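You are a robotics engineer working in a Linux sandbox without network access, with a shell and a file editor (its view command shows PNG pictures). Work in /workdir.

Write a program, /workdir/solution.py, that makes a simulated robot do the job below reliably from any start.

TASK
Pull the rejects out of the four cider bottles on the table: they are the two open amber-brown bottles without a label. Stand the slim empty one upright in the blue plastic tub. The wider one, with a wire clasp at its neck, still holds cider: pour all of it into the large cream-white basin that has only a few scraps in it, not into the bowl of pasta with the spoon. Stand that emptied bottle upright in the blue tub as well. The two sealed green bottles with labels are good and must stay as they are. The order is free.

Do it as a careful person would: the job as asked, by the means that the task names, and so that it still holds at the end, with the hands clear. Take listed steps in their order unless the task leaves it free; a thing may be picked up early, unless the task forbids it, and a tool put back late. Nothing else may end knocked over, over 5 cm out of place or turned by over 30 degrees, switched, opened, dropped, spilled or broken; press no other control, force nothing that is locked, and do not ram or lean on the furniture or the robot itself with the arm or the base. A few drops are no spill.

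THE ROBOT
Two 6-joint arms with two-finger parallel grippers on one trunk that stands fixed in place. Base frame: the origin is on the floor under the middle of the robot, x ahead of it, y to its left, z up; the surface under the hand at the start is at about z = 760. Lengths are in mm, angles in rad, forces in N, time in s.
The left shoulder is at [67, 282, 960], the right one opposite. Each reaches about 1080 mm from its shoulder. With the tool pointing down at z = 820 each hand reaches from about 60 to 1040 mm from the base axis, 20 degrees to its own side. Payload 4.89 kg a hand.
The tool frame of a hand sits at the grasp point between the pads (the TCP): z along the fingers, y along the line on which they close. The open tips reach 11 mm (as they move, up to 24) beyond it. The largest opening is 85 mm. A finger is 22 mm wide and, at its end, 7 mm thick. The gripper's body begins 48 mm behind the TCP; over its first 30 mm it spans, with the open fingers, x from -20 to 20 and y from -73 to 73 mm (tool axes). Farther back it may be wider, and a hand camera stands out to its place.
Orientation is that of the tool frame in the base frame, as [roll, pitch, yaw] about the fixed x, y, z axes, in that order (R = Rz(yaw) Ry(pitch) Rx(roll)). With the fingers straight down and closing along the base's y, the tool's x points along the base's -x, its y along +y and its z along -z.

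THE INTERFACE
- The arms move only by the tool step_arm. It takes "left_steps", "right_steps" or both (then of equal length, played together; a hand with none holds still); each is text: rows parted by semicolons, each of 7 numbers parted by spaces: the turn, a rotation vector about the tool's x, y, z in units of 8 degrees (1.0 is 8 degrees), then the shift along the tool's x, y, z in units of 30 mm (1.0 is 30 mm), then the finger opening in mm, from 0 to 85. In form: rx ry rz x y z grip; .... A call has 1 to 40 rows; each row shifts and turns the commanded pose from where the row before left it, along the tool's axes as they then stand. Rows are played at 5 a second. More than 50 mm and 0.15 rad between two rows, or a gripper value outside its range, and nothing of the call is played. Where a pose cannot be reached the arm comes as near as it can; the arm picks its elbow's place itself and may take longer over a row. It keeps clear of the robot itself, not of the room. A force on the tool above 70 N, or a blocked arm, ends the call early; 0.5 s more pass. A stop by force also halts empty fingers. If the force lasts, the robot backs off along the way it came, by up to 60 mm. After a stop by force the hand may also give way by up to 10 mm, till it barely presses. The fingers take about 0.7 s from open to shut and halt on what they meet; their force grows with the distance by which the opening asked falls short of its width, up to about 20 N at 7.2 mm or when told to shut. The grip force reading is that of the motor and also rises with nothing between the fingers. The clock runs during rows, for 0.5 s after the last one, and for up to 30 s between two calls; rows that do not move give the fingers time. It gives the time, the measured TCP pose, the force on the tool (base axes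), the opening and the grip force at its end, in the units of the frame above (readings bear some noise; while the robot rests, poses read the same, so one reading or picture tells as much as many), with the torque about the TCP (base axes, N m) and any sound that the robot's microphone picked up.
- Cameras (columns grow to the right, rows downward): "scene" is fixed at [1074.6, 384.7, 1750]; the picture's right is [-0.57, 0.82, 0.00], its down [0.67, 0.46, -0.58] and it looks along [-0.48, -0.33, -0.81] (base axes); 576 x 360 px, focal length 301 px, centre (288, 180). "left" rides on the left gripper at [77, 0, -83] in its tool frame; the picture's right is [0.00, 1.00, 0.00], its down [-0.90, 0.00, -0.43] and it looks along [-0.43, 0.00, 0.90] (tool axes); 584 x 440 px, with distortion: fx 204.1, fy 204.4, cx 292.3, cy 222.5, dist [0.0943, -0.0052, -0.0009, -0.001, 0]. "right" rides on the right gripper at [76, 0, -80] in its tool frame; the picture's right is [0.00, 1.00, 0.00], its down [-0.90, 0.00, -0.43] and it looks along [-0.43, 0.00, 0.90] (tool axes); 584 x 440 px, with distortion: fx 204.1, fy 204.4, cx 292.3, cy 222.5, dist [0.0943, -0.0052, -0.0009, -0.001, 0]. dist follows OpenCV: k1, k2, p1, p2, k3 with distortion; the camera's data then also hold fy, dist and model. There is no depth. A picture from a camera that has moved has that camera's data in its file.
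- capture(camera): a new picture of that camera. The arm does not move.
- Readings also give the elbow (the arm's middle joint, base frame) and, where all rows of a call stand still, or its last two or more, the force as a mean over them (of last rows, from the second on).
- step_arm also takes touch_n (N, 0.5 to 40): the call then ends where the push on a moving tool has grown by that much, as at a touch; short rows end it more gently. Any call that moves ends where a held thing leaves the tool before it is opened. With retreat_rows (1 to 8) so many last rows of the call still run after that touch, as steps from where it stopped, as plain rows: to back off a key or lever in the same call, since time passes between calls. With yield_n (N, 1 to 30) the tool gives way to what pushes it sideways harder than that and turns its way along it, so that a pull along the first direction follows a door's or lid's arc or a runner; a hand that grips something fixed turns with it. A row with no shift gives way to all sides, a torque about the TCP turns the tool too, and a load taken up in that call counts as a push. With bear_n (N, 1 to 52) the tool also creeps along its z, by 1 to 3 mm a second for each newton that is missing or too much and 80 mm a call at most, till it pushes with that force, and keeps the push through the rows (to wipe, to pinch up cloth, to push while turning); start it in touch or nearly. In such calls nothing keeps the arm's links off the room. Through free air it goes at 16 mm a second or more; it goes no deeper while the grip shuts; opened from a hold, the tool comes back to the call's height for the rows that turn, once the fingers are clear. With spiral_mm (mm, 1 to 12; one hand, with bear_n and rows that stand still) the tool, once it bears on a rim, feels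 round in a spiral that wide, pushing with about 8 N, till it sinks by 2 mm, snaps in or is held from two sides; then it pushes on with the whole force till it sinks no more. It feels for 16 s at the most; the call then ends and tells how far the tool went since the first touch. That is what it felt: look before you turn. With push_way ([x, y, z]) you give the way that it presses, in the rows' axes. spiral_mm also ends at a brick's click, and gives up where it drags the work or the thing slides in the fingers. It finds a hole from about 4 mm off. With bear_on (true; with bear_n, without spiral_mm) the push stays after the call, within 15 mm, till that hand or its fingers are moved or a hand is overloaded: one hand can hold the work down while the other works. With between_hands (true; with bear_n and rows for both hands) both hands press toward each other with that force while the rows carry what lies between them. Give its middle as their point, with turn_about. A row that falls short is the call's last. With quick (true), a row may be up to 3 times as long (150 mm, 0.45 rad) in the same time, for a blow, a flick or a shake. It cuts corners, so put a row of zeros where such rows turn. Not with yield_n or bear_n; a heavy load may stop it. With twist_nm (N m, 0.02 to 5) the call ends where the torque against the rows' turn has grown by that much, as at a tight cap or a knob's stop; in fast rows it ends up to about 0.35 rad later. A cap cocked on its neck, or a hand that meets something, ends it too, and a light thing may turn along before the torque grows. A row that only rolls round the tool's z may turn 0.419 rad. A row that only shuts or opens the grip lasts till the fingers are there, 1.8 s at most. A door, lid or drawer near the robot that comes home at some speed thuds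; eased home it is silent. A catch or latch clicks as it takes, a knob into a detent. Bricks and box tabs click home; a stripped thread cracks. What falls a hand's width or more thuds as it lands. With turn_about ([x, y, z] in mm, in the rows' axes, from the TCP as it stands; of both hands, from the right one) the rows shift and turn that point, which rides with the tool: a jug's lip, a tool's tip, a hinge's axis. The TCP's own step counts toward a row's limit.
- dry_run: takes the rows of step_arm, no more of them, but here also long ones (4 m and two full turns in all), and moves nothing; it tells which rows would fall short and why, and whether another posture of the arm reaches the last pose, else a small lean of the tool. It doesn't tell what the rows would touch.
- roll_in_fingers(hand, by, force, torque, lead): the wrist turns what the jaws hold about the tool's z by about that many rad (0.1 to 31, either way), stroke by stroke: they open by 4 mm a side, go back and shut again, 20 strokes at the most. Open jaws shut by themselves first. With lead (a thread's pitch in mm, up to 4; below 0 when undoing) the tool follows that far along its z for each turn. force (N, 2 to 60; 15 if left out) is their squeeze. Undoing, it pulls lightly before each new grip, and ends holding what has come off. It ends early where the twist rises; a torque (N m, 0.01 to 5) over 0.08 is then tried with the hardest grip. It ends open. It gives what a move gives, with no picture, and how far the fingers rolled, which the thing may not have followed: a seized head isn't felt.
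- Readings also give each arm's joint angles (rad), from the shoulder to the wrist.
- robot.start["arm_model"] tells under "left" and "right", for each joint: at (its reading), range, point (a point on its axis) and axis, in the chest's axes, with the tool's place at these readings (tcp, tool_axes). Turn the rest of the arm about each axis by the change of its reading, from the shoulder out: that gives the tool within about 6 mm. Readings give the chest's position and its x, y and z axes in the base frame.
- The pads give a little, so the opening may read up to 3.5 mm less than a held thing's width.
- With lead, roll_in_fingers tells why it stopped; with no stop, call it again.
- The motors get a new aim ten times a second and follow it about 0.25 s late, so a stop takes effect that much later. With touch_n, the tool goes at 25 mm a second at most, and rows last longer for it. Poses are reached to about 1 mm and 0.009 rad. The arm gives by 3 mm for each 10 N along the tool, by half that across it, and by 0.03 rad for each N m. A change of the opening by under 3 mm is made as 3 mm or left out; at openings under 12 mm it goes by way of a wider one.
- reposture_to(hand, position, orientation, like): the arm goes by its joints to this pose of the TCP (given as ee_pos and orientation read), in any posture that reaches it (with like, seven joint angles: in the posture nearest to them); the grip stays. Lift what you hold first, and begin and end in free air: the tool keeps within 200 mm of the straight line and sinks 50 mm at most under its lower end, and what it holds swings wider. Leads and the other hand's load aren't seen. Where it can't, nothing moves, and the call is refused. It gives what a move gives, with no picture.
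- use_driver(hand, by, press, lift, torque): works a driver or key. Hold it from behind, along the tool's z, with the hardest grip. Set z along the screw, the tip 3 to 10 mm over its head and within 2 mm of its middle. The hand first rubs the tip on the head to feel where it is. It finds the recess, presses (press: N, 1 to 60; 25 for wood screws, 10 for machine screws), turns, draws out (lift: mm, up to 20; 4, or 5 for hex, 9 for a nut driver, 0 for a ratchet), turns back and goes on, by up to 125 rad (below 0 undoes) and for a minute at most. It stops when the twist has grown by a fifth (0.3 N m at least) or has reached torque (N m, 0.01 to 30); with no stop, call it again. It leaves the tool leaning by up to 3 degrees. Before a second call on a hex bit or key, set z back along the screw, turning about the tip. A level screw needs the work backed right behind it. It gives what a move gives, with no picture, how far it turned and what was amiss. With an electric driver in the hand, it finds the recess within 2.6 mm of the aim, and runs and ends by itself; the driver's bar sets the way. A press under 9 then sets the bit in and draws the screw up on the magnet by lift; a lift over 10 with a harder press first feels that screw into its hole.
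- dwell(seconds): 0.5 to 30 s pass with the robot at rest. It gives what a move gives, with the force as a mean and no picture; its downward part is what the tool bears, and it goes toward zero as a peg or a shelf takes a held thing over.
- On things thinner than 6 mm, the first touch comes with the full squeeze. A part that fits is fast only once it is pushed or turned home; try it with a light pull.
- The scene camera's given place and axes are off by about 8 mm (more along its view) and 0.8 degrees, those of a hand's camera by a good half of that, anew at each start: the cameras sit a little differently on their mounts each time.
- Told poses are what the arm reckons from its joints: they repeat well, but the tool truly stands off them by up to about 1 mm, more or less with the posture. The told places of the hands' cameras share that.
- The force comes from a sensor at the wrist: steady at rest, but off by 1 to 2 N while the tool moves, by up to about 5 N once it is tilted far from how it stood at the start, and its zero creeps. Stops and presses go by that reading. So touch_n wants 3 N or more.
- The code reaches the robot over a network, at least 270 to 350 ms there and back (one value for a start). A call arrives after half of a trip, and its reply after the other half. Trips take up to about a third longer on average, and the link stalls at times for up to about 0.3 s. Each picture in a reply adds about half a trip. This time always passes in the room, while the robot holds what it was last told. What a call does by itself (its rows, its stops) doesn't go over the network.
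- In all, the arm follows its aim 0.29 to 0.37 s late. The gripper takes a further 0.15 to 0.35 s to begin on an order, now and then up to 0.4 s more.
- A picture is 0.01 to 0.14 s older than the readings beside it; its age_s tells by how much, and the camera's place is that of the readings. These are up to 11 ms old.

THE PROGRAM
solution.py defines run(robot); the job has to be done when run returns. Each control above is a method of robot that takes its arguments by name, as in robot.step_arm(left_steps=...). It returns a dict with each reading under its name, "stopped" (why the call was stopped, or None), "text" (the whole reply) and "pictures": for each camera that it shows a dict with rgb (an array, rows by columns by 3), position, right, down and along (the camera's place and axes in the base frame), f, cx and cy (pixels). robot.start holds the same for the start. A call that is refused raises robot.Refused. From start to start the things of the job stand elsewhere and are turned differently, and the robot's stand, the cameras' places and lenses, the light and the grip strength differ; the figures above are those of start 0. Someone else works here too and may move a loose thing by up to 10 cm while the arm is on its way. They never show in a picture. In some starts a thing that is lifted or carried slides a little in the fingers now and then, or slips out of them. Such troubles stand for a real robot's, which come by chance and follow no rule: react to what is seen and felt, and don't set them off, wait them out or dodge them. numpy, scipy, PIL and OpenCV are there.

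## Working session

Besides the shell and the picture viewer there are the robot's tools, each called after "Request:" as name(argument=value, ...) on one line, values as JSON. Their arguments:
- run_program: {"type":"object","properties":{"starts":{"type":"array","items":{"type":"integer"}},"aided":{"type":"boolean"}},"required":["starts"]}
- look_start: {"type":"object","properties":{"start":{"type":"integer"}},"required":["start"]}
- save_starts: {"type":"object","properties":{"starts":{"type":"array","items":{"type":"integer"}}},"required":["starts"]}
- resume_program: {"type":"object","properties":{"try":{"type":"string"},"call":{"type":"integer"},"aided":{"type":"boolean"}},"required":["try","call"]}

Start 0 reads:
time: 0.0
left_ee_pos: [468.3, 307.5, 1236.3]
left_orientation: [3.141, 0.002, 3.141]
left_ft_force: [0.0, 0.0, 0.0]
left_ft_torque: [0.0, 0.0, 0.0]
left_grip_width: 85.1
left_finger_force: 0.1
left_joint angles: [-0.052, -0.183, 0.0, 1.496, 1.314, 1.571, -0.052]
left_elbow: [-16.9, 409.0, 1377.8]
right_ee_pos: [532.0, -176.7, 1149.6]
right_orientation: [-3.142, 0.0, -3.142]
right_ft_force: [0.0, 0.0, 0.0]
right_ft_torque: [0.0, 0.0, 0.0]
right_grip_width: 85.1
right_finger_force: 0.1
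right_joint angles: [0.22, 0.052, 0.0, 1.501, 1.552, 1.571, 0.222]
right_elbow: [80.0, -407.9, 1384.1]
chest position: [-0.1, -0.0, 959.9]
chest axes: [[1.0, 0.0, 0.0], [0.0, 1.0, 0.0], [0.0, 0.0, 1.0]]
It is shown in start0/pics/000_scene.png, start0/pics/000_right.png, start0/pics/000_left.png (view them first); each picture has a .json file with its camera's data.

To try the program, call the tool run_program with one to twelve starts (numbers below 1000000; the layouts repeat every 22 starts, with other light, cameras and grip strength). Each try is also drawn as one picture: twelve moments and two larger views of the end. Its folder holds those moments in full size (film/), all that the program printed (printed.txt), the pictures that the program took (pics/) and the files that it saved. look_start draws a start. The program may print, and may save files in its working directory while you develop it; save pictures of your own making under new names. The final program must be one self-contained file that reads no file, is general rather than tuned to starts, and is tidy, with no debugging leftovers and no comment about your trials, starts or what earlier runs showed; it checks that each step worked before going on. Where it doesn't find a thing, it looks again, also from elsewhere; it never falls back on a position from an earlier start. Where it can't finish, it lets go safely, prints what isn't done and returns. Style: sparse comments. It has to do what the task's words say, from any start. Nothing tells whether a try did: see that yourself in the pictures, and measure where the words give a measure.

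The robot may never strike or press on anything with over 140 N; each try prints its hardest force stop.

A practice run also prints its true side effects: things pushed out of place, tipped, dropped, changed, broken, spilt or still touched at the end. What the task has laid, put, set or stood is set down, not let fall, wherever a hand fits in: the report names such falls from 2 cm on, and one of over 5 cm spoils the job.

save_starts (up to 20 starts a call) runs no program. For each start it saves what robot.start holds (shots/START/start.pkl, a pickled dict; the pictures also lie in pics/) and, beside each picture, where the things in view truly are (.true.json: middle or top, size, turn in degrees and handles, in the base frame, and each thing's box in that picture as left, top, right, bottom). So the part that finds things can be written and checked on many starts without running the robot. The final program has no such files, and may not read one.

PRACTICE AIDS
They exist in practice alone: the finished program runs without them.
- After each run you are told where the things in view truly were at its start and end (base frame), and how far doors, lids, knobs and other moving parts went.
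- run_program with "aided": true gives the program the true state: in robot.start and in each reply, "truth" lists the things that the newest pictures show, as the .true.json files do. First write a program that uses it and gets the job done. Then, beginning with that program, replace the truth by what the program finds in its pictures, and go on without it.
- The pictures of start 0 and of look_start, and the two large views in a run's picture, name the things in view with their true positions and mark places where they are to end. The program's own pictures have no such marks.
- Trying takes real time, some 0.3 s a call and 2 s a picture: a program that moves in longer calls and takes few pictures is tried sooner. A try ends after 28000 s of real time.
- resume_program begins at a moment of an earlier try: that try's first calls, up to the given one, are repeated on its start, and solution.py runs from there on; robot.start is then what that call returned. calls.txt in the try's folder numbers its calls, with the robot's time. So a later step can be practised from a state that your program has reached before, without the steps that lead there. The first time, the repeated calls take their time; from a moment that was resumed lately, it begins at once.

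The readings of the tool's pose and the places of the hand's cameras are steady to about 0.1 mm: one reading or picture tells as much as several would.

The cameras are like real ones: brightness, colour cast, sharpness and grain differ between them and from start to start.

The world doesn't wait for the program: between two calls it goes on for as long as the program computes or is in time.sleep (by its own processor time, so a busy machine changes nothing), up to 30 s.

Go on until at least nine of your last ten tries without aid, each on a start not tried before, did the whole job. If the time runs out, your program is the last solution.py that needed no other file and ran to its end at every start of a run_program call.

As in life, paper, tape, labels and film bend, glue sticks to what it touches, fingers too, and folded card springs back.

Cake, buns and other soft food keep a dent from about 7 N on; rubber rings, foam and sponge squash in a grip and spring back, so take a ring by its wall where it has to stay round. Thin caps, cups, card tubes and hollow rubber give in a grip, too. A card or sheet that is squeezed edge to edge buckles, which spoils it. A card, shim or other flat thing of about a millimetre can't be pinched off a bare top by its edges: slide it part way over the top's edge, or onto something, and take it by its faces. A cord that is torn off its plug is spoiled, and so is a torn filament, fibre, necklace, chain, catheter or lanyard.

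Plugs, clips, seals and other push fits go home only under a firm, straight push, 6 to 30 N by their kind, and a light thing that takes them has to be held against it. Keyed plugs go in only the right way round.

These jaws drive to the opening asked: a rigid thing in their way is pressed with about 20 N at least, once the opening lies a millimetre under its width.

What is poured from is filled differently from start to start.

```bash
cd /workdir && ls -laR . | head -50 && cat start0/pics/*.json; nproc; free -g; python3 -c "import cv2, scipy, numpy, sys; print(cv2.__version__, scipy.__version__, numpy.__version__, sys.version)"; pip list 2>/dev/null
```

```text
.:
total 16
drwxr-xr-x  4 agent agent 4096 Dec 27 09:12 .
drwxr-xr-x 22 root  root  4096 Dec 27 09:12 ..
drwxr-xr-x  2 agent agent 4096 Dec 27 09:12 pics
drwxr-xr-x  3 agent agent 4096 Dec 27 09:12 start0

./pics:
total 8
drwxr-xr-x 2 agent agent 4096 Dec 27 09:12 .
drwxr-xr-x 4 agent agent 4096 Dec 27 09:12 ..

./start0:
total 12
drwxr-xr-x 3 agent agent 4096 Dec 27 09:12 .
drwxr-xr-x 4 agent agent 4096 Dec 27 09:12 ..
drwxr-xr-x 2 agent agent 4096 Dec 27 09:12 pics

./start0/pics:
total 1088
drwxr-xr-x 2 agent agent   4096 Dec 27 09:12 .
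drwxr-xr-x 3 agent agent   4096 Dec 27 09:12 ..
-rw-r--r-- 1 agent agent    270 Jan  1  1970 000_left.json
-rw-r--r-- 1 agent agent 376370 Jan  1  1970 000_left.png
-rw-r--r-- 1 agent agent    273 Jan  1  1970 000_right.json
-rw-r--r-- 1 agent agent 354244 Jan  1  1970 000_right.png
-rw-r--r-- 1 agent agent    197 Jan  1  1970 000_scene.json
-rw-r--r-- 1 agent agent 358561 Jan  1  1970 000_scene.png
{"position": [390.6, 307.5, 1319.3], "right": [0.0016, 1.0, 0.0022], "down": [0.9019, -0.0025, 0.432], "along": [0.432, 0.0012, -0.9019], "f": 204.1, "cx": 292.3, "cy": 222.5, "fy": 204.4, "dist": [0.0943, -0.0052, -0.0009, -0.001, 0], "model": "radial", "age_s": 0.043}{"position": [456.0, -176.6, 1230.9], "right": [0.0015, 1.0, 0.0012], "down": [0.9027, -0.0019, 0.4304], "along": [0.4304, 0.0005, -0.9027], "f": 204.1, "cx": 292.3, "cy": 222.5, "fy": 204.4, "dist": [0.0943, -0.0052, -0.0009, -0.001, 0], "model": "radial", "age_s": 0.043}{"position": [1074.6, 384.7, 1750.0], "right": [-0.5688, 0.8225, 0.0], "down": [0.6702, 0.4635, -0.5796], "along": [-0.4767, -0.3297, -0.8149], "f": 301.4, "cx": 288.0, "cy": 180.0, "age_s": 0.017}2
               total        used        free      shared  buff/cache   available
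Mem:               3           0           3           0           0           3
Swap:              0           0           0
4.12.0 1.16.1 2.3.5 3.13.15 (main, Aug  5 2026, 12:25:43) [GCC 15.3.0]
```

View /workdir/start0/pics/000_scene.png

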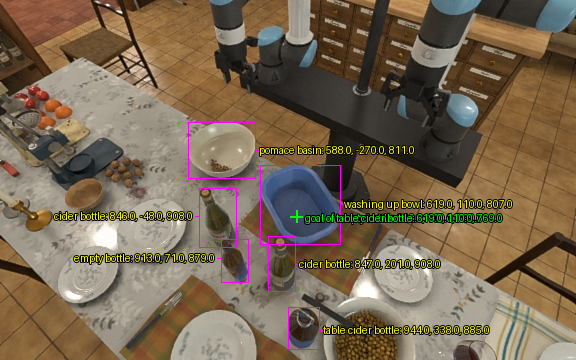

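View /workdir/start0/pics/000_right.png

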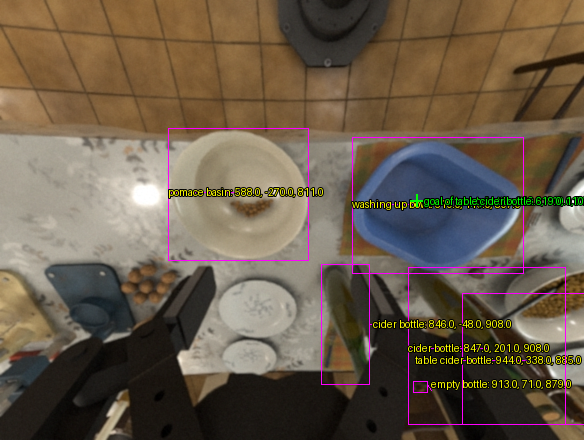

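View /workdir/start0/pics/000_left.png

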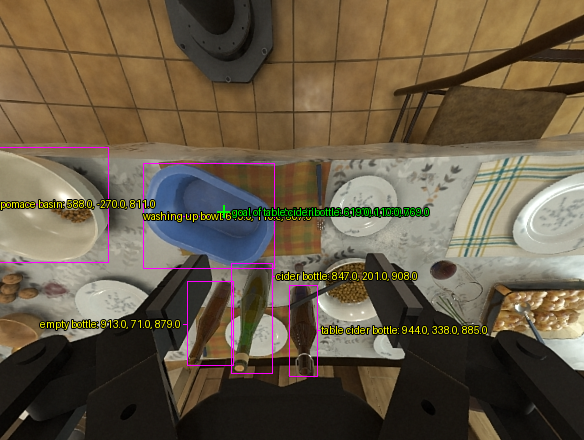

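Request:
save_starts(starts=[0,1,2,3,4,5,6,7,8,9,10,11,12,13,14,15,16,17,18,19])

```text
shots/0: start.pkl, pics/000_scene.true.json, pics/000_right.true.json, pics/000_left.true.json
shots/1: start.pkl, pics/000_scene.true.json, pics/000_right.true.json, pics/000_left.true.json
shots/2: start.pkl, pics/000_scene.true.json, pics/000_right.true.json, pics/000_left.true.json
shots/3: start.pkl, pics/000_scene.true.json, pics/000_right.true.json, pics/000_left.true.json
shots/4: start.pkl, pics/000_scene.true.json, pics/000_right.true.json, pics/000_left.true.json
shots/5: start.pkl, pics/000_scene.true.json, pics/000_right.true.json, pics/000_left.true.json
shots/6: start.pkl, pics/000_scene.true.json, pics/000_right.true.json, pics/000_left.true.json
shots/7: start.pkl, pics/000_scene.true.json, pics/000_right.true.json, pics/000_left.true.json
shots/8: start.pkl, pics/000_scene.true.json, pics/000_right.true.json, pics/000_left.true.json
shots/9: start.pkl, pics/000_scene.true.json, pics/000_right.true.json, pics/000_left.true.json
shots/10: start.pkl, pics/000_scene.true.json, pics/000_right.true.json, pics/000_left.true.json
shots/11: start.pkl, pics/000_scene.true.json, pics/000_right.true.json, pics/000_left.true.json
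shots/12: start.pkl, pics/000_scene.true.json, pics/000_right.true.json, pics/000_left.true.json
shots/13: start.pkl, pics/000_scene.true.json, pics/000_right.true.json, pics/000_left.true.json
shots/14: start.pkl, pics/000_scene.true.json, pics/000_right.true.json, pics/000_left.true.json
shots/15: start.pkl, pics/000_scene.true.json, pics/000_right.true.json, pics/000_left.true.json
shots/16: start.pkl, pics/000_scene.true.json, pics/000_right.true.json, pics/000_left.true.json
shots/17: start.pkl, pics/000_scene.true.json, pics/000_right.true.json, pics/000_left.true.json
shots/18: start.pkl, pics/000_scene.true.json, pics/000_right.true.json, pics/000_left.true.json
shots/19: start.pkl, pics/000_scene.true.json, pics/000_right.true.json, pics/000_left.true.json
```

Request:
save_starts(starts=[20,21,22,23,24,25,26,27,28,29,30,31,32,33,34,35,36,37,38,39])

```text
shots/20: start.pkl, pics/000_scene.true.json, pics/000_right.true.json, pics/000_left.true.json
shots/21: start.pkl, pics/000_scene.true.json, pics/000_right.true.json, pics/000_left.true.json
shots/22: start.pkl, pics/000_scene.true.json, pics/000_right.true.json, pics/000_left.true.json
shots/23: start.pkl, pics/000_scene.true.json, pics/000_right.true.json, pics/000_left.true.json
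shots/24: start.pkl, pics/000_scene.true.json, pics/000_right.true.json, pics/000_left.true.json
shots/25: start.pkl, pics/000_scene.true.json, pics/000_right.true.json, pics/000_left.true.json
shots/26: start.pkl, pics/000_scene.true.json, pics/000_right.true.json, pics/000_left.true.json
shots/27: start.pkl, pics/000_scene.true.json, pics/000_right.true.json, pics/000_left.true.json
shots/28: start.pkl, pics/000_scene.true.json, pics/000_right.true.json, pics/000_left.true.json
shots/29: start.pkl, pics/000_scene.true.json, pics/000_right.true.json, pics/000_left.true.json
shots/30: start.pkl, pics/000_scene.true.json, pics/000_right.true.json, pics/000_left.true.json
shots/31: start.pkl, pics/000_scene.true.json, pics/000_right.true.json, pics/000_left.true.json
shots/32: start.pkl, pics/000_scene.true.json, pics/000_right.true.json, pics/000_left.true.json
shots/33: start.pkl, pics/000_scene.true.json, pics/000_right.true.json, pics/000_left.true.json
shots/34: start.pkl, pics/000_scene.true.json, pics/000_right.true.json, pics/000_left.true.json
shots/35: start.pkl, pics/000_scene.true.json, pics/000_right.true.json, pics/000_left.true.json
shots/36: start.pkl, pics/000_scene.true.json, pics/000_right.true.json, pics/000_left.true.json
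shots/37: start.pkl, pics/000_scene.true.json, pics/000_right.true.json, pics/000_left.true.json
shots/38: start.pkl, pics/000_scene.true.json, pics/000_right.true.json, pics/000_left.true.json
shots/39: start.pkl, pics/000_scene.true.json, pics/000_right.true.json, pics/000_left.true.json
```

```bash
cd /workdir && ls -la shots/0 shots/0/pics && cat shots/0/pics/000_scene.true.json && python3 -c "
import pickle
s=pickle.load(open('shots/0/start.pkl','rb'))
for k,v in s.items():
    if k=='pictures':
        for c,p in v.items(): print(c,{a:(b if a!='rgb' else b.shape) for a,b in p.items()})
    else: print(k,repr(v))
"
```

```text
shots/0:
total 2132
drwxr-xr-x  3 agent agent    4096 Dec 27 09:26 .
drwxr-xr-x 42 agent agent    4096 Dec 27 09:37 ..
drwxr-xr-x  2 agent agent    4096 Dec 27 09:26 pics
-rw-r--r--  1 agent agent 2168699 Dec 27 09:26 start.pkl

shots/0/pics:
total 1112
drwxr-xr-x 2 agent agent   4096 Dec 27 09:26 .
drwxr-xr-x 3 agent agent   4096 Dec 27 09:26 ..
-rw-r--r-- 1 agent agent    270 Jan  1  1970 000_left.json
-rw-r--r-- 1 agent agent 381686 Jan  1  1970 000_left.png
-rw-r--r-- 1 agent agent   1043 Jan  1  1970 000_left.true.json
-rw-r--r-- 1 agent agent    273 Jan  1  1970 000_right.json
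-rw-r--r-- 1 agent agent 363527 Jan  1  1970 000_right.png
-rw-r--r-- 1 agent agent   1072 Jan  1  1970 000_right.true.json
-rw-r--r-- 1 agent agent    197 Jan  1  1970 000_scene.json
-rw-r--r-- 1 agent agent 353112 Jan  1  1970 000_scene.png
-rw-r--r-- 1 agent agent   1072 Jan  1  1970 000_scene.true.json
{"time_s": 0.0, "things": [{"name": "empty bottle", "centre": [913.0, 71.0, 879.0], "size": [60.0, 60.0, 238.0], "yaw": 111.0, "tilt": 0, "foot_top_z": [760.0, 998.0], "box": [221, 239, 248, 282]}, {"name": "washing up bowl", "centre": [619.0, 110.0, 807.0], "size": [300.0, 220.0, 90.0], "yaw": 61.0, "tilt": 0, "foot_top_z": [762.0, 852.0], "box": [260, 165, 340, 244]}, {"name": "table cider bottle", "centre": [944.0, 338.0, 885.0], "size": [80.0, 80.0, 250.0], "yaw": -90.0, "tilt": 0, "foot_top_z": [760.0, 1010.0], "box": [288, 307, 319, 349]}, {"name": "pomace basin", "centre": [588.0, -270.0, 811.0], "size": [260.0, 260.0, 101.0], "yaw": 177.0, "tilt": 0, "foot_top_z": [760.0, 861.0], "box": [188, 122, 255, 178]}, {"name": "cider bottle", "centre": [847.0, 201.0, 908.0], "size": [76.0, 76.0, 296.0], "yaw": 77.0, "tilt": 0, "foot_top_z": [760.0, 1056.0], "box": [268, 236, 295, 291]}, {"name": "cider bottle", "centre": [846.0, -48.0, 908.0], "size": [76.0, 76.0, 296.0], "yaw": 114.0, "tilt": 0, "foot_top_z": [760.0, 1056.0], "box": [199, 188, 236, 247]}]}stopped None
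text 'time: 0.0\nleft_ee_pos: [468.3, 307.5, 1236.3]\nleft_orientation: [3.141, 0.002, 3.141]\nleft_ft_force: [0.0, 0.0, 0.0]\nleft_ft_torque: [0.0, 0.0, 0.0]\nleft_grip_width: 85.1\nleft_finger_force: 0.1\nleft_joint angles: [-0.052, -0.183, 0.0, 1.496, 1.314, 1.571, -0.052]\nleft_elbow: [-16.9, 409.0, 1377.8]\nright_ee_pos: [532.0, -176.7, 1149.6]\nright_orientation: [-3.142, 0.0, -3.142]\nright_ft_force: [0.0, 0.0, 0.0]\nright_ft_torque: [0.0, 0.0, 0.0]\nright_grip_width: 85.1\nright_finger_force: 0.1\nright_joint angles: [0.22, 0.052, 0.0, 1.501, 1.552, 1.571, 0.222]\nright_elbow: [80.0, -407.9, 1384.1]\nchest position: [-0.1, -0.0, 959.9]\nchest axes: [[1.0, 0.0, 0.0], [0.0, 1.0, 0.0], [0.0, 0.0, 1.0]]'
time 0.0
left_ee_pos [468.3, 307.5, 1236.3]
left_orientation [3.141, 0.002, 3.141]
left_ft_force [0.0, 0.0, 0.0]
left_ft_torque [0.0, 0.0, 0.0]
left_grip_width 85.1
left_finger_force 0.1
left_joint angles [-0.052, -0.183, 0.0, 1.496, 1.314, 1.571, -0.052]
left_elbow [-16.9, 409.0, 1377.8]
right_ee_pos [532.0, -176.7, 1149.6]
right_orientation [-3.142, 0.0, -3.142]
right_ft_force [0.0, 0.0, 0.0]
right_ft_torque [0.0, 0.0, 0.0]
right_grip_width 85.1
right_finger_force 0.1
right_joint angles [0.22, 0.052, 0.0, 1.501, 1.552, 1.571, 0.222]
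right_elbow [80.0, -407.9, 1384.1]
chest position [-0.1, -0.0, 959.9]
chest axes [[1.0, 0.0, 0.0], [0.0, 1.0, 0.0], [0.0, 0.0, 1.0]]
scene {'position': array([1074.6,  384.7, 1750. ]), 'right': array([-0.5688,  0.8225,  0.    ]), 'down': array([ 0.6702,  0.4635, -0.5796]), 'along': array([-0.4767, -0.3297, -0.8149]), 'f': 301.4, 'cx': 288.0, 'cy': 180.0, 'age_s': 0.017, 'rgb': (360, 576, 3)}
right {'position': array([ 456. , -176.6, 1230.9]), 'right': array([0.0015, 1.    , 0.0012]), 'down': array([ 0.9027, -0.0019,  0.4304]), 'along': array([ 4.304e-01,  5.000e-04, -9.027e-01]), 'f': 204.1, 'cx': 292.3, 'cy': 222.5, 'fy': 204.4, 'dist': array([ 0.0943, -0.0052, -0.0009, -0.001 ,  0.    ]), 'model': 'radial', 'age_s': 0.043, 'rgb': (440, 584, 3)}
left {'position': array([ 390.6,  307.5, 1319.3]), 'right': array([0.0016, 1.    , 0.0022]), 'down': array([ 0.9019, -0.0025,  0.432 ]), 'along': array([ 0.432 ,  0.0012, -0.9019]), 'f': 204.1, 'cx': 292.3, 'cy': 222.5, 'fy': 204.4, 'dist': array([ 0.0943, -0.0052, -0.0009, -0.001 ,  0.    ]), 'model': 'radial', 'age_s': 0.043, 'rgb': (440, 584, 3)}
arm_model {'left': {'at': [-0.05271, -0.18309, 0.0, 1.49522, 1.31336, 1.57149, -0.05288], 'range': [[-2.96706, 2.96706], [-1.65806, 1.95477], [0.0, 0.0], [0.03491, 2.86234], [-1.15192, 4.76475], [-2.96706, 2.96706], [-3.05433, 3.05433]], 'point': [[60.0, 420.0, 0.0], [67.3, 282.2, 0.0], [67.3, 282.2, 0.0], [-16.9, 408.9, 417.9], [361.6, 428.9, 518.2], [368.2, 302.1, 518.2], [468.2, 307.4, 418.3]], 'axis': [[0.0, 0.0, -1.0], [-0.0527, 0.9986, 0.0], [0.0, 0.0, 0.0], [-0.0527, 0.9986, 0.0], [0.0527, -0.9986, 0.0], [0.9986, 0.0527, 0.0012], [-0.0012, -0.0008, 1.0]], 'slides': [False, False, False, False, False, False, False], 'tcp': [468.4, 307.5, 276.2], 'tool_axes': [[-1.0, 0.0002, -0.0012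], [0.0002, 1.0, 0.0008], [0.0012, 0.0008, -1.0]]}, 'right': {'at': [0.22061, 0.05166, 0.0, 1.50081, 1.55177, 1.57062, 0.22078], 'range': [[-2.96706, 2.96706], [-1.65806, 1.95477], [0.0, 0.0], [0.03491, 2.86234], [-1.15192, 4.76475], [-2.96706, 2.96706], [-3.05433, 3.05433]], 'point': [[60.0, -420.0, 0.0], [29.8, -285.3, 0.0], [29.8, -285.3, 0.0], [79.9, -408.4, 424.4], [462.3, -322.6, 431.6], [434.5, -198.7, 431.6], [532.0, -176.8, 331.5]], 'axis': [[0.0, 0.0, 1.0], [-0.2189, 0.9758, 0.0], [0.0, 0.0, 0.0], [-0.2189, 0.9758, 0.0], [0.2189, -0.9758, 0.0], [-0.9758, -0.2189, 0.0007], [-0.0007, 0.0, -1.0]], 'slides': [False, False, False, False, False, False, False], 'tcp': [531.9, -176.8, 189.5], 'tool_axes': [[-1.0, 0.0002, 0.0007], [0.0002, 1.0, 0.0], [-0.0007, 0.0, -1.0]]}}
```

```bash
cd /workdir && cat > show.py <<'E'
import pickle,json,numpy as np,cv2
for s in range(40):
    st=pickle.load(open(f'shots/{s}/start.pkl','rb'))
    T={}
    t=json.load(open(f'shots/{s}/pics/000_scene.true.json'))['things']
    print(s,'cam',st['pictures']['scene']['position'],st['pictures']['scene']['f'],'L',st['left_ee_pos'],'R',st['right_ee_pos'],st['chest position'])
    for o in sorted(t,key=lambda o:o['name']): print('     ',o['name'],o['centre'],o['size'],o['yaw'],o['foot_top_z'])
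E
python3 show.py | head -175
python3 - <<'E'
import cv2,numpy as np
for k in range(4):
    ims=[cv2.imread(f'/workdir/shots/{s}/pics/000_scene.png') for s in range(k*6,k*6+6)]
    for i,im in enumerate(ims): cv2.putText(im,str(k*6+i),(5,25),0,0.9,(0,255,255),2)
    cv2.imwrite(f'/workdir/pics/m{k}.png',np.vstack([np.hstack(ims[0:3]),np.hstack(ims[3:6])]))
E
```

```text
0 cam [1074.6  384.7 1750. ] 301.4 L [468.3, 307.5, 1236.3] R [532.0, -176.7, 1149.6] [-0.1, -0.0, 959.9]
      cider bottle [847.0, 201.0, 908.0] [76.0, 76.0, 296.0] 77.0 [760.0, 1056.0]
      cider bottle [846.0, -48.0, 908.0] [76.0, 76.0, 296.0] 114.0 [760.0, 1056.0]
      empty bottle [913.0, 71.0, 879.0] [60.0, 60.0, 238.0] 111.0 [760.0, 998.0]
      pomace basin [588.0, -270.0, 811.0] [260.0, 260.0, 101.0] 177.0 [760.0, 861.0]
      table cider bottle [944.0, 338.0, 885.0] [80.0, 80.0, 250.0] -90.0 [760.0, 1010.0]
      washing up bowl [619.0, 110.0, 807.0] [300.0, 220.0, 90.0] 61.0 [762.0, 852.0]
1 cam [1148.6 -348.8 1738.4] 406.4 L [520.6, 208.2, 1184.7] R [516.2, -218.4, 1179.4] [-0.2, -0.0, 960.0]Traceback (most recent call last):
  File "/workdir/show.py", line 7, in <module>
    for o in sorted(t,key=lambda o:o['name']): print('     ',o['name'],o['centre'],o['size'],o['yaw'],o['foot_top_z'])
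                                                                                   ~^^^^^^^^
KeyError: 'size'
```

View /workdir/pics/m0.png

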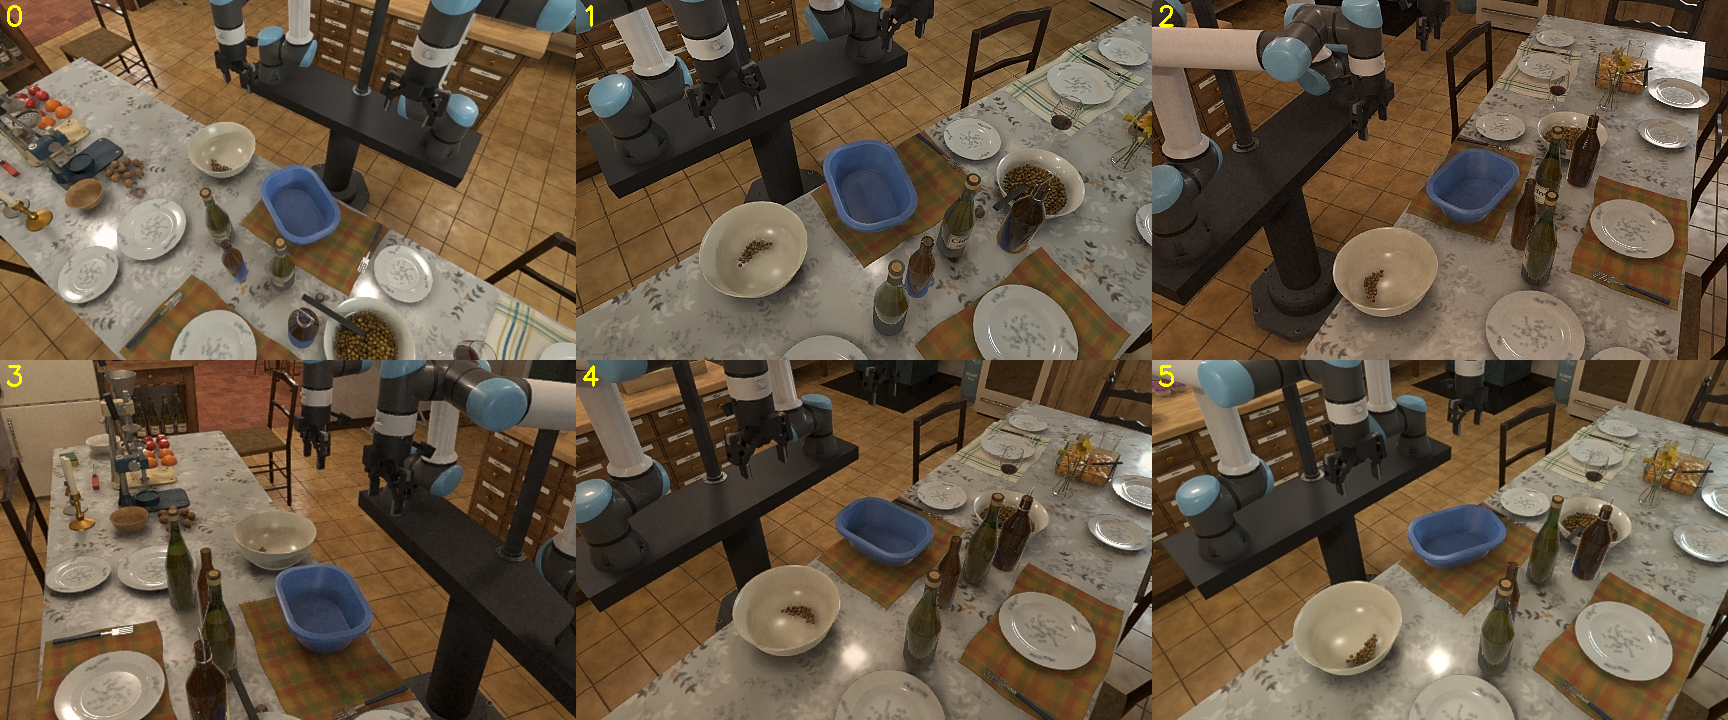

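```bash
cd /workdir && cat shots/1/pics/000_scene.true.json; echo; cat > show.py <<'E'
import pickle,json,numpy as np,cv2
for s in range(40):
    st=pickle.load(open(f'shots/{s}/start.pkl','rb'))
    T={}
    for c in ('scene','left','right'):
        for o in json.load(open(f'shots/{s}/pics/000_{c}.true.json'))['things']:
            if 'size' in o: T[(o['name'],tuple(o['centre']))]=o
            else: T[(o['name'],str({k:v for k,v in o.items() if k!='box'}))]=o
    sh={'cider bottle':'G','empty bottle':'E','pomace basin':'B','table cider bottle':'F','washing up bowl':'T'}
    print(s,' '.join(f"{sh.get(o['name'],o['name'])}{[int(v) for v in o['centre'][:2]]}{int(o['yaw']) if sh.get(o['name']) in 'FT' else ''}" for k,o in sorted(T.items()) if 'size' in o), {tuple(o['size']+o['foot_top_z']) for k,o in T.items() if 'size' in o and sh.get(o['name']) in 'F'}, [k[0] for k,o in T.items() if 'size' not in o])
E
python3 show.py
```

```text
{"time_s": 0.0, "things": [{"name": "empty bottle", "centre": [896.0, -8.0, 879.0], "size": [60.0, 60.0, 238.0], "yaw": 114.0, "tilt": 0, "foot_top_z": [760.0, 998.0], "box": [328, 236, 360, 298]}, {"name": "washing up bowl", "centre": [609.0, 49.0, 808.0], "size": [300.0, 220.0, 90.0], "yaw": -16.0, "tilt": 0, "foot_top_z": [762.0, 853.0], "box": [247, 140, 342, 232]}, {"name": "table cider bottle", "centre": [944.0, 288.0, 885.0], "size": [80.0, 80.0, 250.0], "yaw": -90.0, "tilt": 0, "foot_top_z": [760.0, 1010.0], "box": [420, 182, 474, 254]}, {"name": "pomace basin", "centre": [614.0, -297.0, 811.0], "size": [260.0, 260.0, 101.0], "yaw": 0.0, "tilt": 0, "foot_top_z": [760.0, 861.0], "box": [123, 201, 232, 298]}, {"name": "cider bottle", "centre": [857.0, 144.0, 908.0], "size": [76.0, 76.0, 296.0], "yaw": 74.0, "tilt": 0, "foot_top_z": [760.0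, 1056.0], "box": [360, 173, 405, 257]}, {"name": "cider bottle", "centre": [923.0, -115.0, 908.0], "size": [76.0, 76.0, 296.0], "yaw": -85.0, "tilt": 0, "foot_top_z": [760.0, 1056.0], "box": [297, 259, 334, 336]}, {"name": "table fork", "centre": [591.0, 338.0, 768.0], "size": [22.0, 195.0, 8.0], "yaw": -85.0, "tilt": 0, "foot_top_z": [764.0, 772.0], "handles": [[551.0, 334.0, 768.0]], "box": [340, 134, 388, 172]}, {"name": "check place mat", "centre": [637.0, 134.0, 762.0], "corners": [[780.0, -85.0, 762.0], [775.0, 352.0, 762.0], [489.0, 362.0, 762.0], [494.0, -80.0, 762.0]], "top_z": 774.0, "own_corners": [[489.0, 362.0, 762.0], [494.0, -80.0, 762.0], [780.0, -85.0, 762.0], [775.0, 352.0, 762.0]], "lies_open": 1.0, "box": [234, 131, 407, 268]}]}
0 G[846, -48] G[847, 201] E[913, 71] B[588, -270] F[944, 338]-90 T[619, 110]61 {(80.0, 80.0, 250.0, 760.0, 1010.0)} []Traceback (most recent call last):
  File "/workdir/show.py", line 10, in <module>
    print(s,' '.join(f"{sh.get(o['name'],o['name'])}{[int(v) for v in o['centre'][:2]]}{int(o['yaw']) if sh.get(o['name']) in 'FT' else ''}" for k,o in sorted(T.items()) if 'size' in o), {tuple(o['size']+o['foot_top_z']) for k,o in T.items() if 'size' in o and sh.get(o['name']) in 'F'}, [k[0] for k,o in T.items() if 'size' not in o])
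            ~~~~~~~~^^^^^^^^^^^^^^^^^^^^^^^^^^^^^^^^^^^^^^^^^^^^^^^^^^^^^^^^^^^^^^^^^^^^^^^^^^^^^^^^^^^^^^^^^^^^^^^^^^^^^^^^^^^^^^^^^^^^^^^^^^^^^^^^^^^^^^^^^^^^^^^^^^^^^^^^^^^^^^^^^^^^^
  File "/workdir/show.py", line 10, in <genexpr>
    print(s,' '.join(f"{sh.get(o['name'],o['name'])}{[int(v) for v in o['centre'][:2]]}{int(o['yaw']) if sh.get(o['name']) in 'FT' else ''}" for k,o in sorted(T.items()) if 'size' in o), {tuple(o['size']+o['foot_top_z']) for k,o in T.items() if 'size' in o and sh.get(o['name']) in 'F'}, [k[0] for k,o in T.items() if 'size' not in o])
                                                                                                         ^^^^^^^^^^^^^^^^^^^^^^^^^
TypeError: 'in <string>' requires string as left operand, not NoneType
```

View /workdir/pics/m1.png

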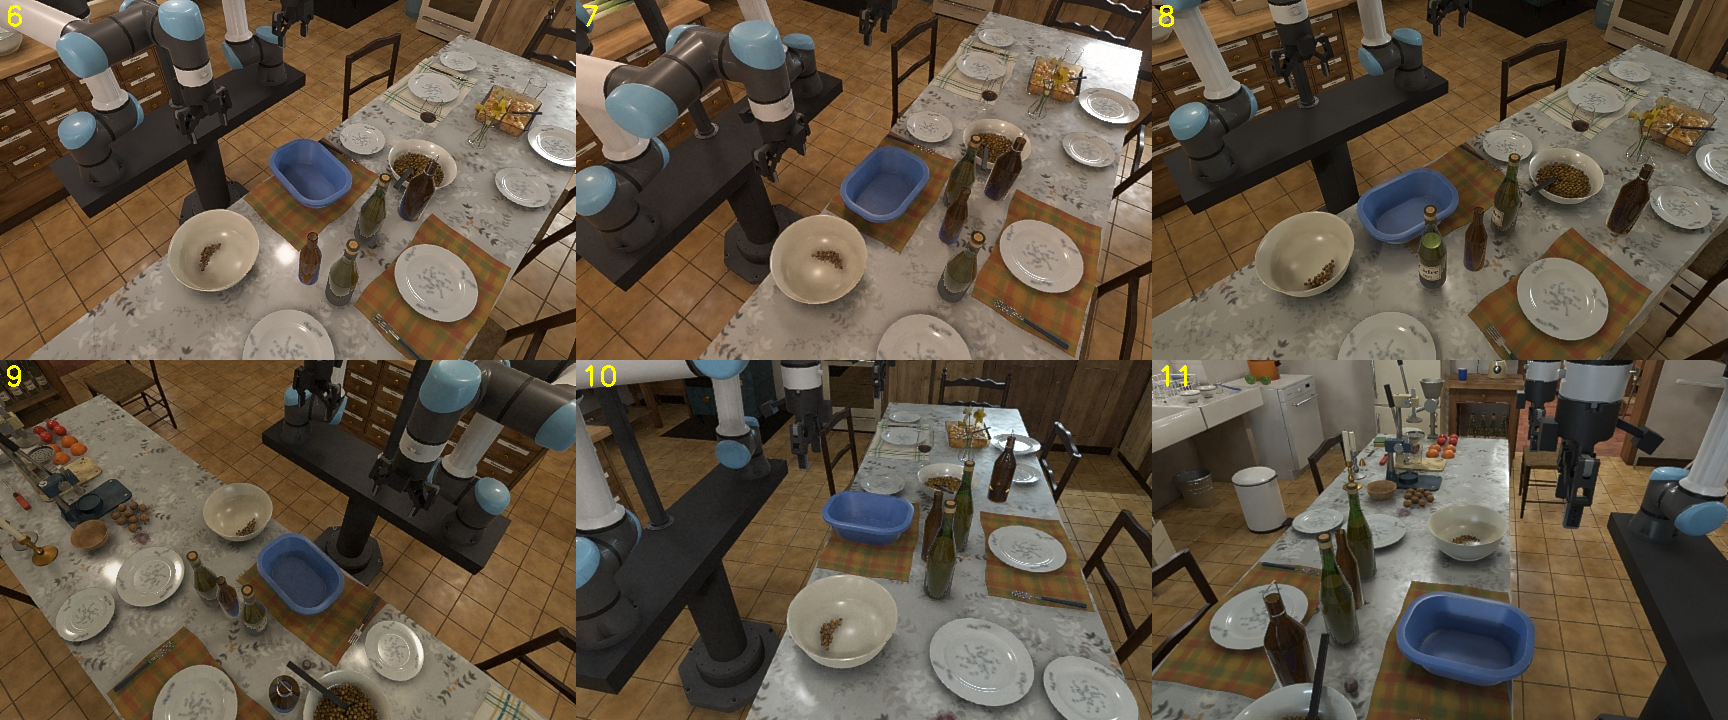

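View /workdir/pics/m2.png

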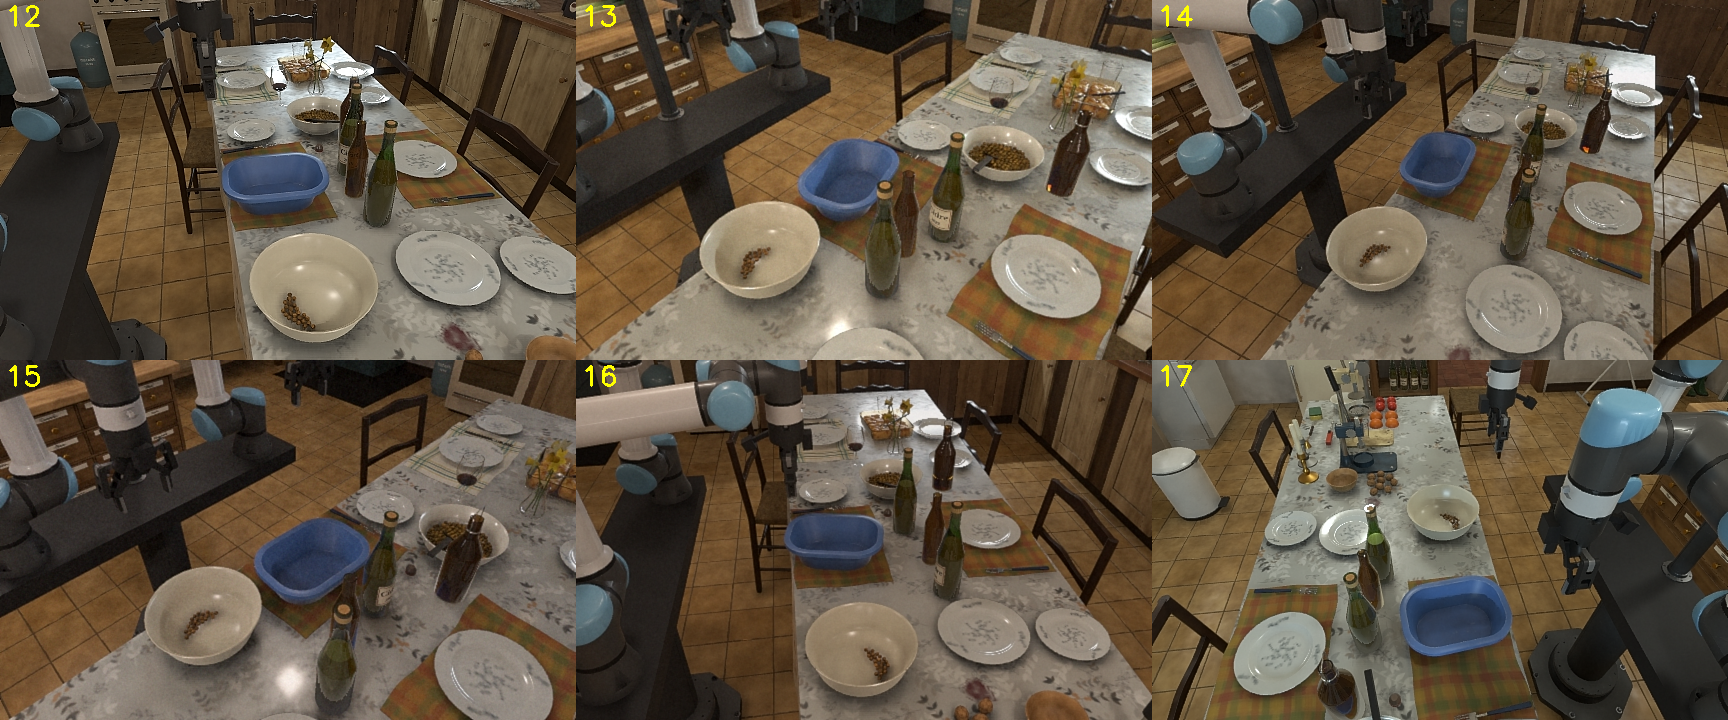

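View /workdir/pics/m3.png

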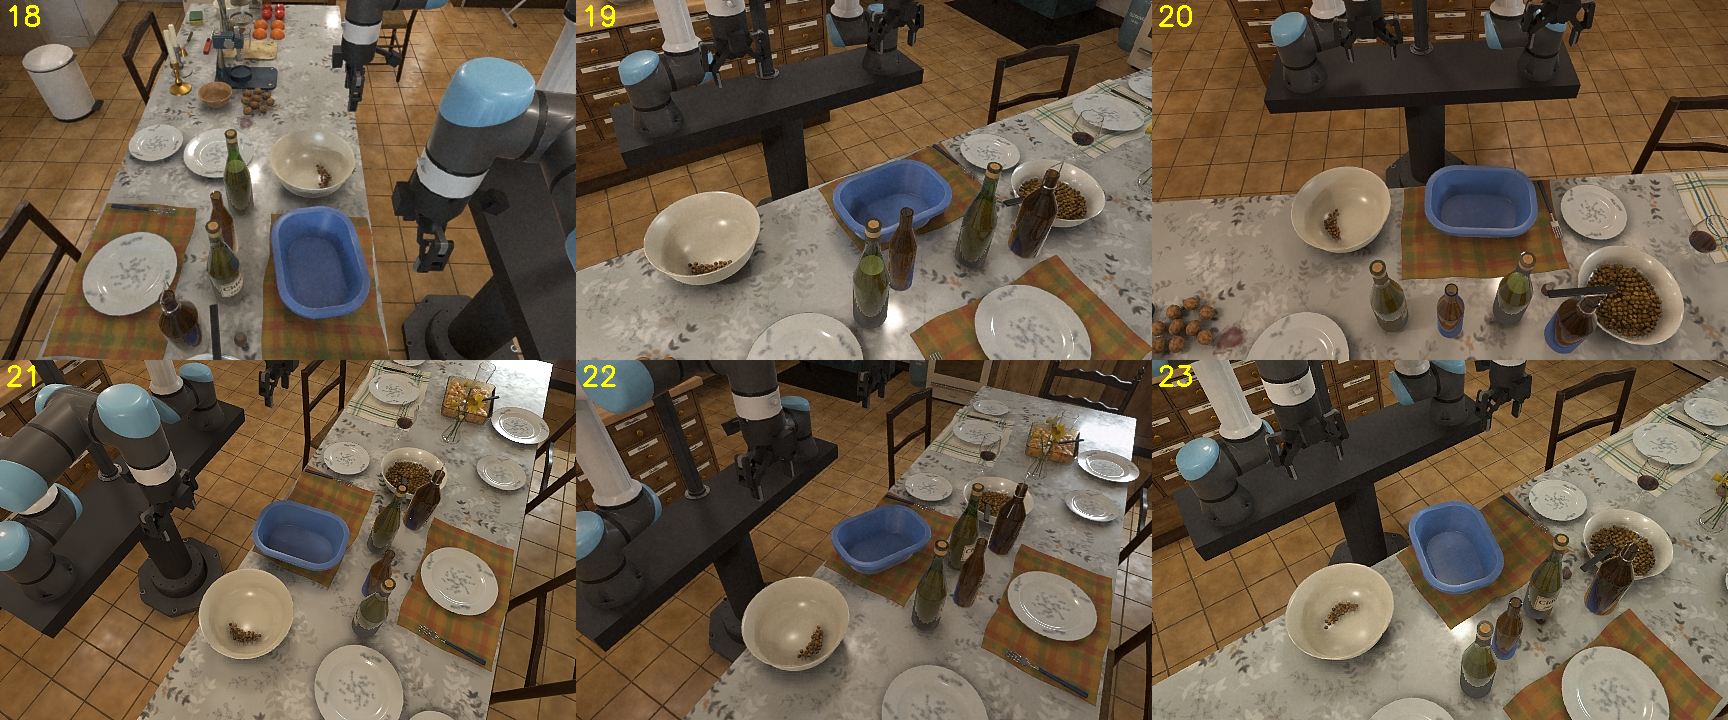

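```bash
cd /workdir && cat > show.py <<'E'
import pickle,json,numpy as np,cv2
sh={'cider bottle':'G','empty bottle':'E','pomace basin':'B','table cider bottle':'F','washing up bowl':'T'}
other=set()
for s in range(24):
    st=pickle.load(open(f'shots/{s}/start.pkl','rb'))
    T={}
    for c in ('scene','left','right'):
        for o in json.load(open(f'shots/{s}/pics/000_{c}.true.json'))['things']:
            if o['name'] in sh: T[(o['name'],tuple(o['centre']))]=o
            else: other.add(o['name'])
    print(s,' '.join(f"{sh[o['name']]}{[int(v) for v in o['centre'][:2]]}{int(o['yaw']) if sh[o['name']] in 'FT' else ''}" for k,o in sorted(T.items())), {tuple(o['size']+o['foot_top_z']) for k,o in T.items() if sh[o['name']] in 'F'},st['chest position'][2],[int(v) for v in st['left_ee_pos']],[int(v) for v in st['right_ee_pos']])
print(other)
E
python3 show.py
python3 - <<'E'
import cv2,numpy as np,json
out=[]
for s in (1,3,8,10,11,13,15,19):
    im=cv2.imread(f'/workdir/shots/{s}/pics/000_scene.png')
    for o in json.load(open(f'/workdir/shots/{s}/pics/000_scene.true.json'))['things']:
        if o['name']=='table cider bottle':
            l,t,r,b=o['box'];cx,cy=(l+r)//2,(t+b)//2
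            im2=cv2.copyMakeBorder(im,80,80,80,80,0)
            out.append(cv2.resize(im2[cy+80-55:cy+80+55,cx+80-45:cx+80+45],None,fx=4.5,fy=4.5,interpolation=cv2.INTER_CUBIC))
cv2.imwrite('/workdir/pics/z.png',np.vstack([np.hstack(out[:4]),np.hstack(out[4:8])]))
E
```

```text
0 G[846, -48] G[847, 201] E[913, 71] B[588, -270] F[944, 338]-90 T[619, 110]61 {(80.0, 80.0, 250.0, 760.0, 1010.0)} 959.9 [468, 307, 1236] [532, -176, 1149]
1 G[857, 144] G[923, -115] E[896, -8] B[614, -297] F[944, 288]-90 T[609, 49]-16 {(80.0, 80.0, 250.0, 760.0, 1010.0)} 960.0 [520, 208, 1184] [516, -218, 1179]
2 G[919, 164] G[970, -100] E[901, -7] B[631, -304] F[994, 338]-90 T[709, 103]79 {(80.0, 80.0, 250.0, 760.0, 1010.0)} 959.9 [495, 262, 1183] [538, -154, 1159]
3 G[884, 141] G[920, -150] E[866, -36] B[603, -283] F[944, 288]-90 T[594, 58]83 {(80.0, 80.0, 250.0, 760.0, 1010.0)} 959.8 [528, 187, 1188] [538, -155, 1143]
4 G[899, 226] G[920, -100] E[876, 83] B[620, -246] F[944, 338]-90 T[609, 152]-179 {(80.0, 80.0, 250.0, 760.0, 1010.0)} 960.1 [483, 283, 1178] [532, -175, 1180]
5 G[851, 174] G[920, -150] E[875, -48] B[624, -353] F[944, 288]-90 T[588, 91]66 {(80.0, 80.0, 250.0, 760.0, 1010.0)} 960.1 [522, 202, 1136] [557, -209, 1162]
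6 G[890, 60] G[951, -155] E[853, -177] B[626, -338] F[944, 238]-90 T[616, 81]-10 {(80.0, 80.0, 250.0, 760.0, 1010.0)} 959.9 [443, 168, 1228] [519, -211, 1161]
7 G[838, 225] G[949, -63] E[875, 91] B[610, -210] F[944, 338]-90 T[629, 118]85 {(80.0, 80.0, 250.0, 760.0, 1010.0)} 960.1 [463, 313, 1199] [533, -172, 1148]
8 G[860, -100] G[862, 177] E[900, 19] B[620, -344] F[1090, 460]136 T[654, -27]-95 {(80.0, 80.0, 250.0, 760.0, 1010.0)} 960.0 [488, 273, 1238] [449, -151, 1226]
9 G[845, 76] G[873, -103] E[860, -20] B[590, -259] F[944, 288]-90 T[631, 79]83 {(80.0, 80.0, 250.0, 760.0, 1010.0)} 959.9 [507, 237, 1227] [373, -105, 1237]
10 G[859, -109] G[910, 120] E[833, 33] B[639, -323] F[1072, 450]-92 T[613, 136]-5 {(80.0, 80.0, 250.0, 760.0, 1010.0)} 959.7 [601, 396, 1159] [537, -159, 1172]
11 G[948, 144] G[979, -108] E[966, 32] B[679, -288] F[994, 288]-90 T[645, 161]-8 {(80.0, 80.0, 250.0, 760.0, 1010.0)} 959.9 [504, 243, 1216] [517, -214, 1159]
12 G[932, -163] G[936, 77] E[912, -38] B[678, -411] F[994, 238]-90 T[676, -15]-4 {(80.0, 80.0, 250.0, 760.0, 1010.0)} 960.0 [536, 164, 1131] [521, -205, 1205]
13 G[900, -120] G[928, 108] E[879, -1] B[659, -246] F[1106, 463]-162 T[648, 79]-78 {(80.0, 80.0, 250.0, 760.0, 1010.0)} 960.2 [512, 227, 1155] [454, -134, 1215]
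14 G[880, 119] G[920, -200] E[890, -59] B[599, -398] F[1055, 408]74 T[590, 9]95 {(80.0, 80.0, 250.0, 760.0, 1010.0)} 960.0 [452, 143, 1190] [520, -208, 1145]
15 G[831, 160] G[920, -100] E[852, 8] B[605, -187] F[944, 338]-90 T[651, 122]87 {(80.0, 80.0, 250.0, 760.0, 1010.0)} 960.1 [494, 263, 1180] [519, -211, 1136]
16 G[867, 132] G[920, -200] E[915, -51] B[637, -447] F[1077, 398]-152 T[620, 10]168 {(80.0, 80.0, 250.0, 760.0, 1010.0)} 960.1 [536, 162, 1160] [506, -240, 1171]
17 G[860, -119] G[899, 110] E[886, -13] B[633, -332] F[944, 288]-90 T[652, 96]6 {(80.0, 80.0, 250.0, 760.0, 1010.0)} 960.0 [506, 240, 1196] [501, -250, 1166]
18 G[870, -163] G[871, 109] E[892, -14] B[658, -280] F[944, 238]-90 T[648, 52]-80 {(80.0, 80.0, 250.0, 760.0, 1010.0)} 959.9 [521, 204, 1173] [581, -222, 1131]
19 G[952, 147] G[970, -150] E[929, -47] B[647, -413] F[994, 288]-90 T[746, 43]91 {(80.0, 80.0, 250.0, 760.0, 1010.0)} 960.1 [536, 163, 1141] [510, -232, 1142]
20 G[920, -111] G[923, 172] E[951, 26] B[650, -238] F[994, 288]-90 T[647, 132]84 {(80.0, 80.0, 250.0, 760.0, 1010.0)} 960.0 [484, 282, 1217] [459, -117, 1184]
21 G[912, 186] G[970, -100] E[950, 14] B[662, -248] F[994, 338]-90 T[679, 57]7 {(80.0, 80.0, 250.0, 760.0, 1010.0)} 959.8 [516, 217, 1194] [512, -226, 1164]
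22 G[846, -48] G[847, 201] E[913, 71] B[588, -270] F[944, 338]-90 T[619, 110]61 {(80.0, 80.0, 250.0, 760.0, 1010.0)} 959.8 [481, 287, 1171] [524, -197, 1191]
23 G[857, 144] G[923, -115] E[896, -8] B[614, -297] F[944, 288]-90 T[609, 49]-16 {(80.0, 80.0, 250.0, 760.0, 1010.0)} 960.0 [557, 215, 1149] [514, -221, 1207]
{'check place mat', 'red wine glass', 'table cider bottle wire bail', 'side plate', 'serving spoon', 'table fork'}
```

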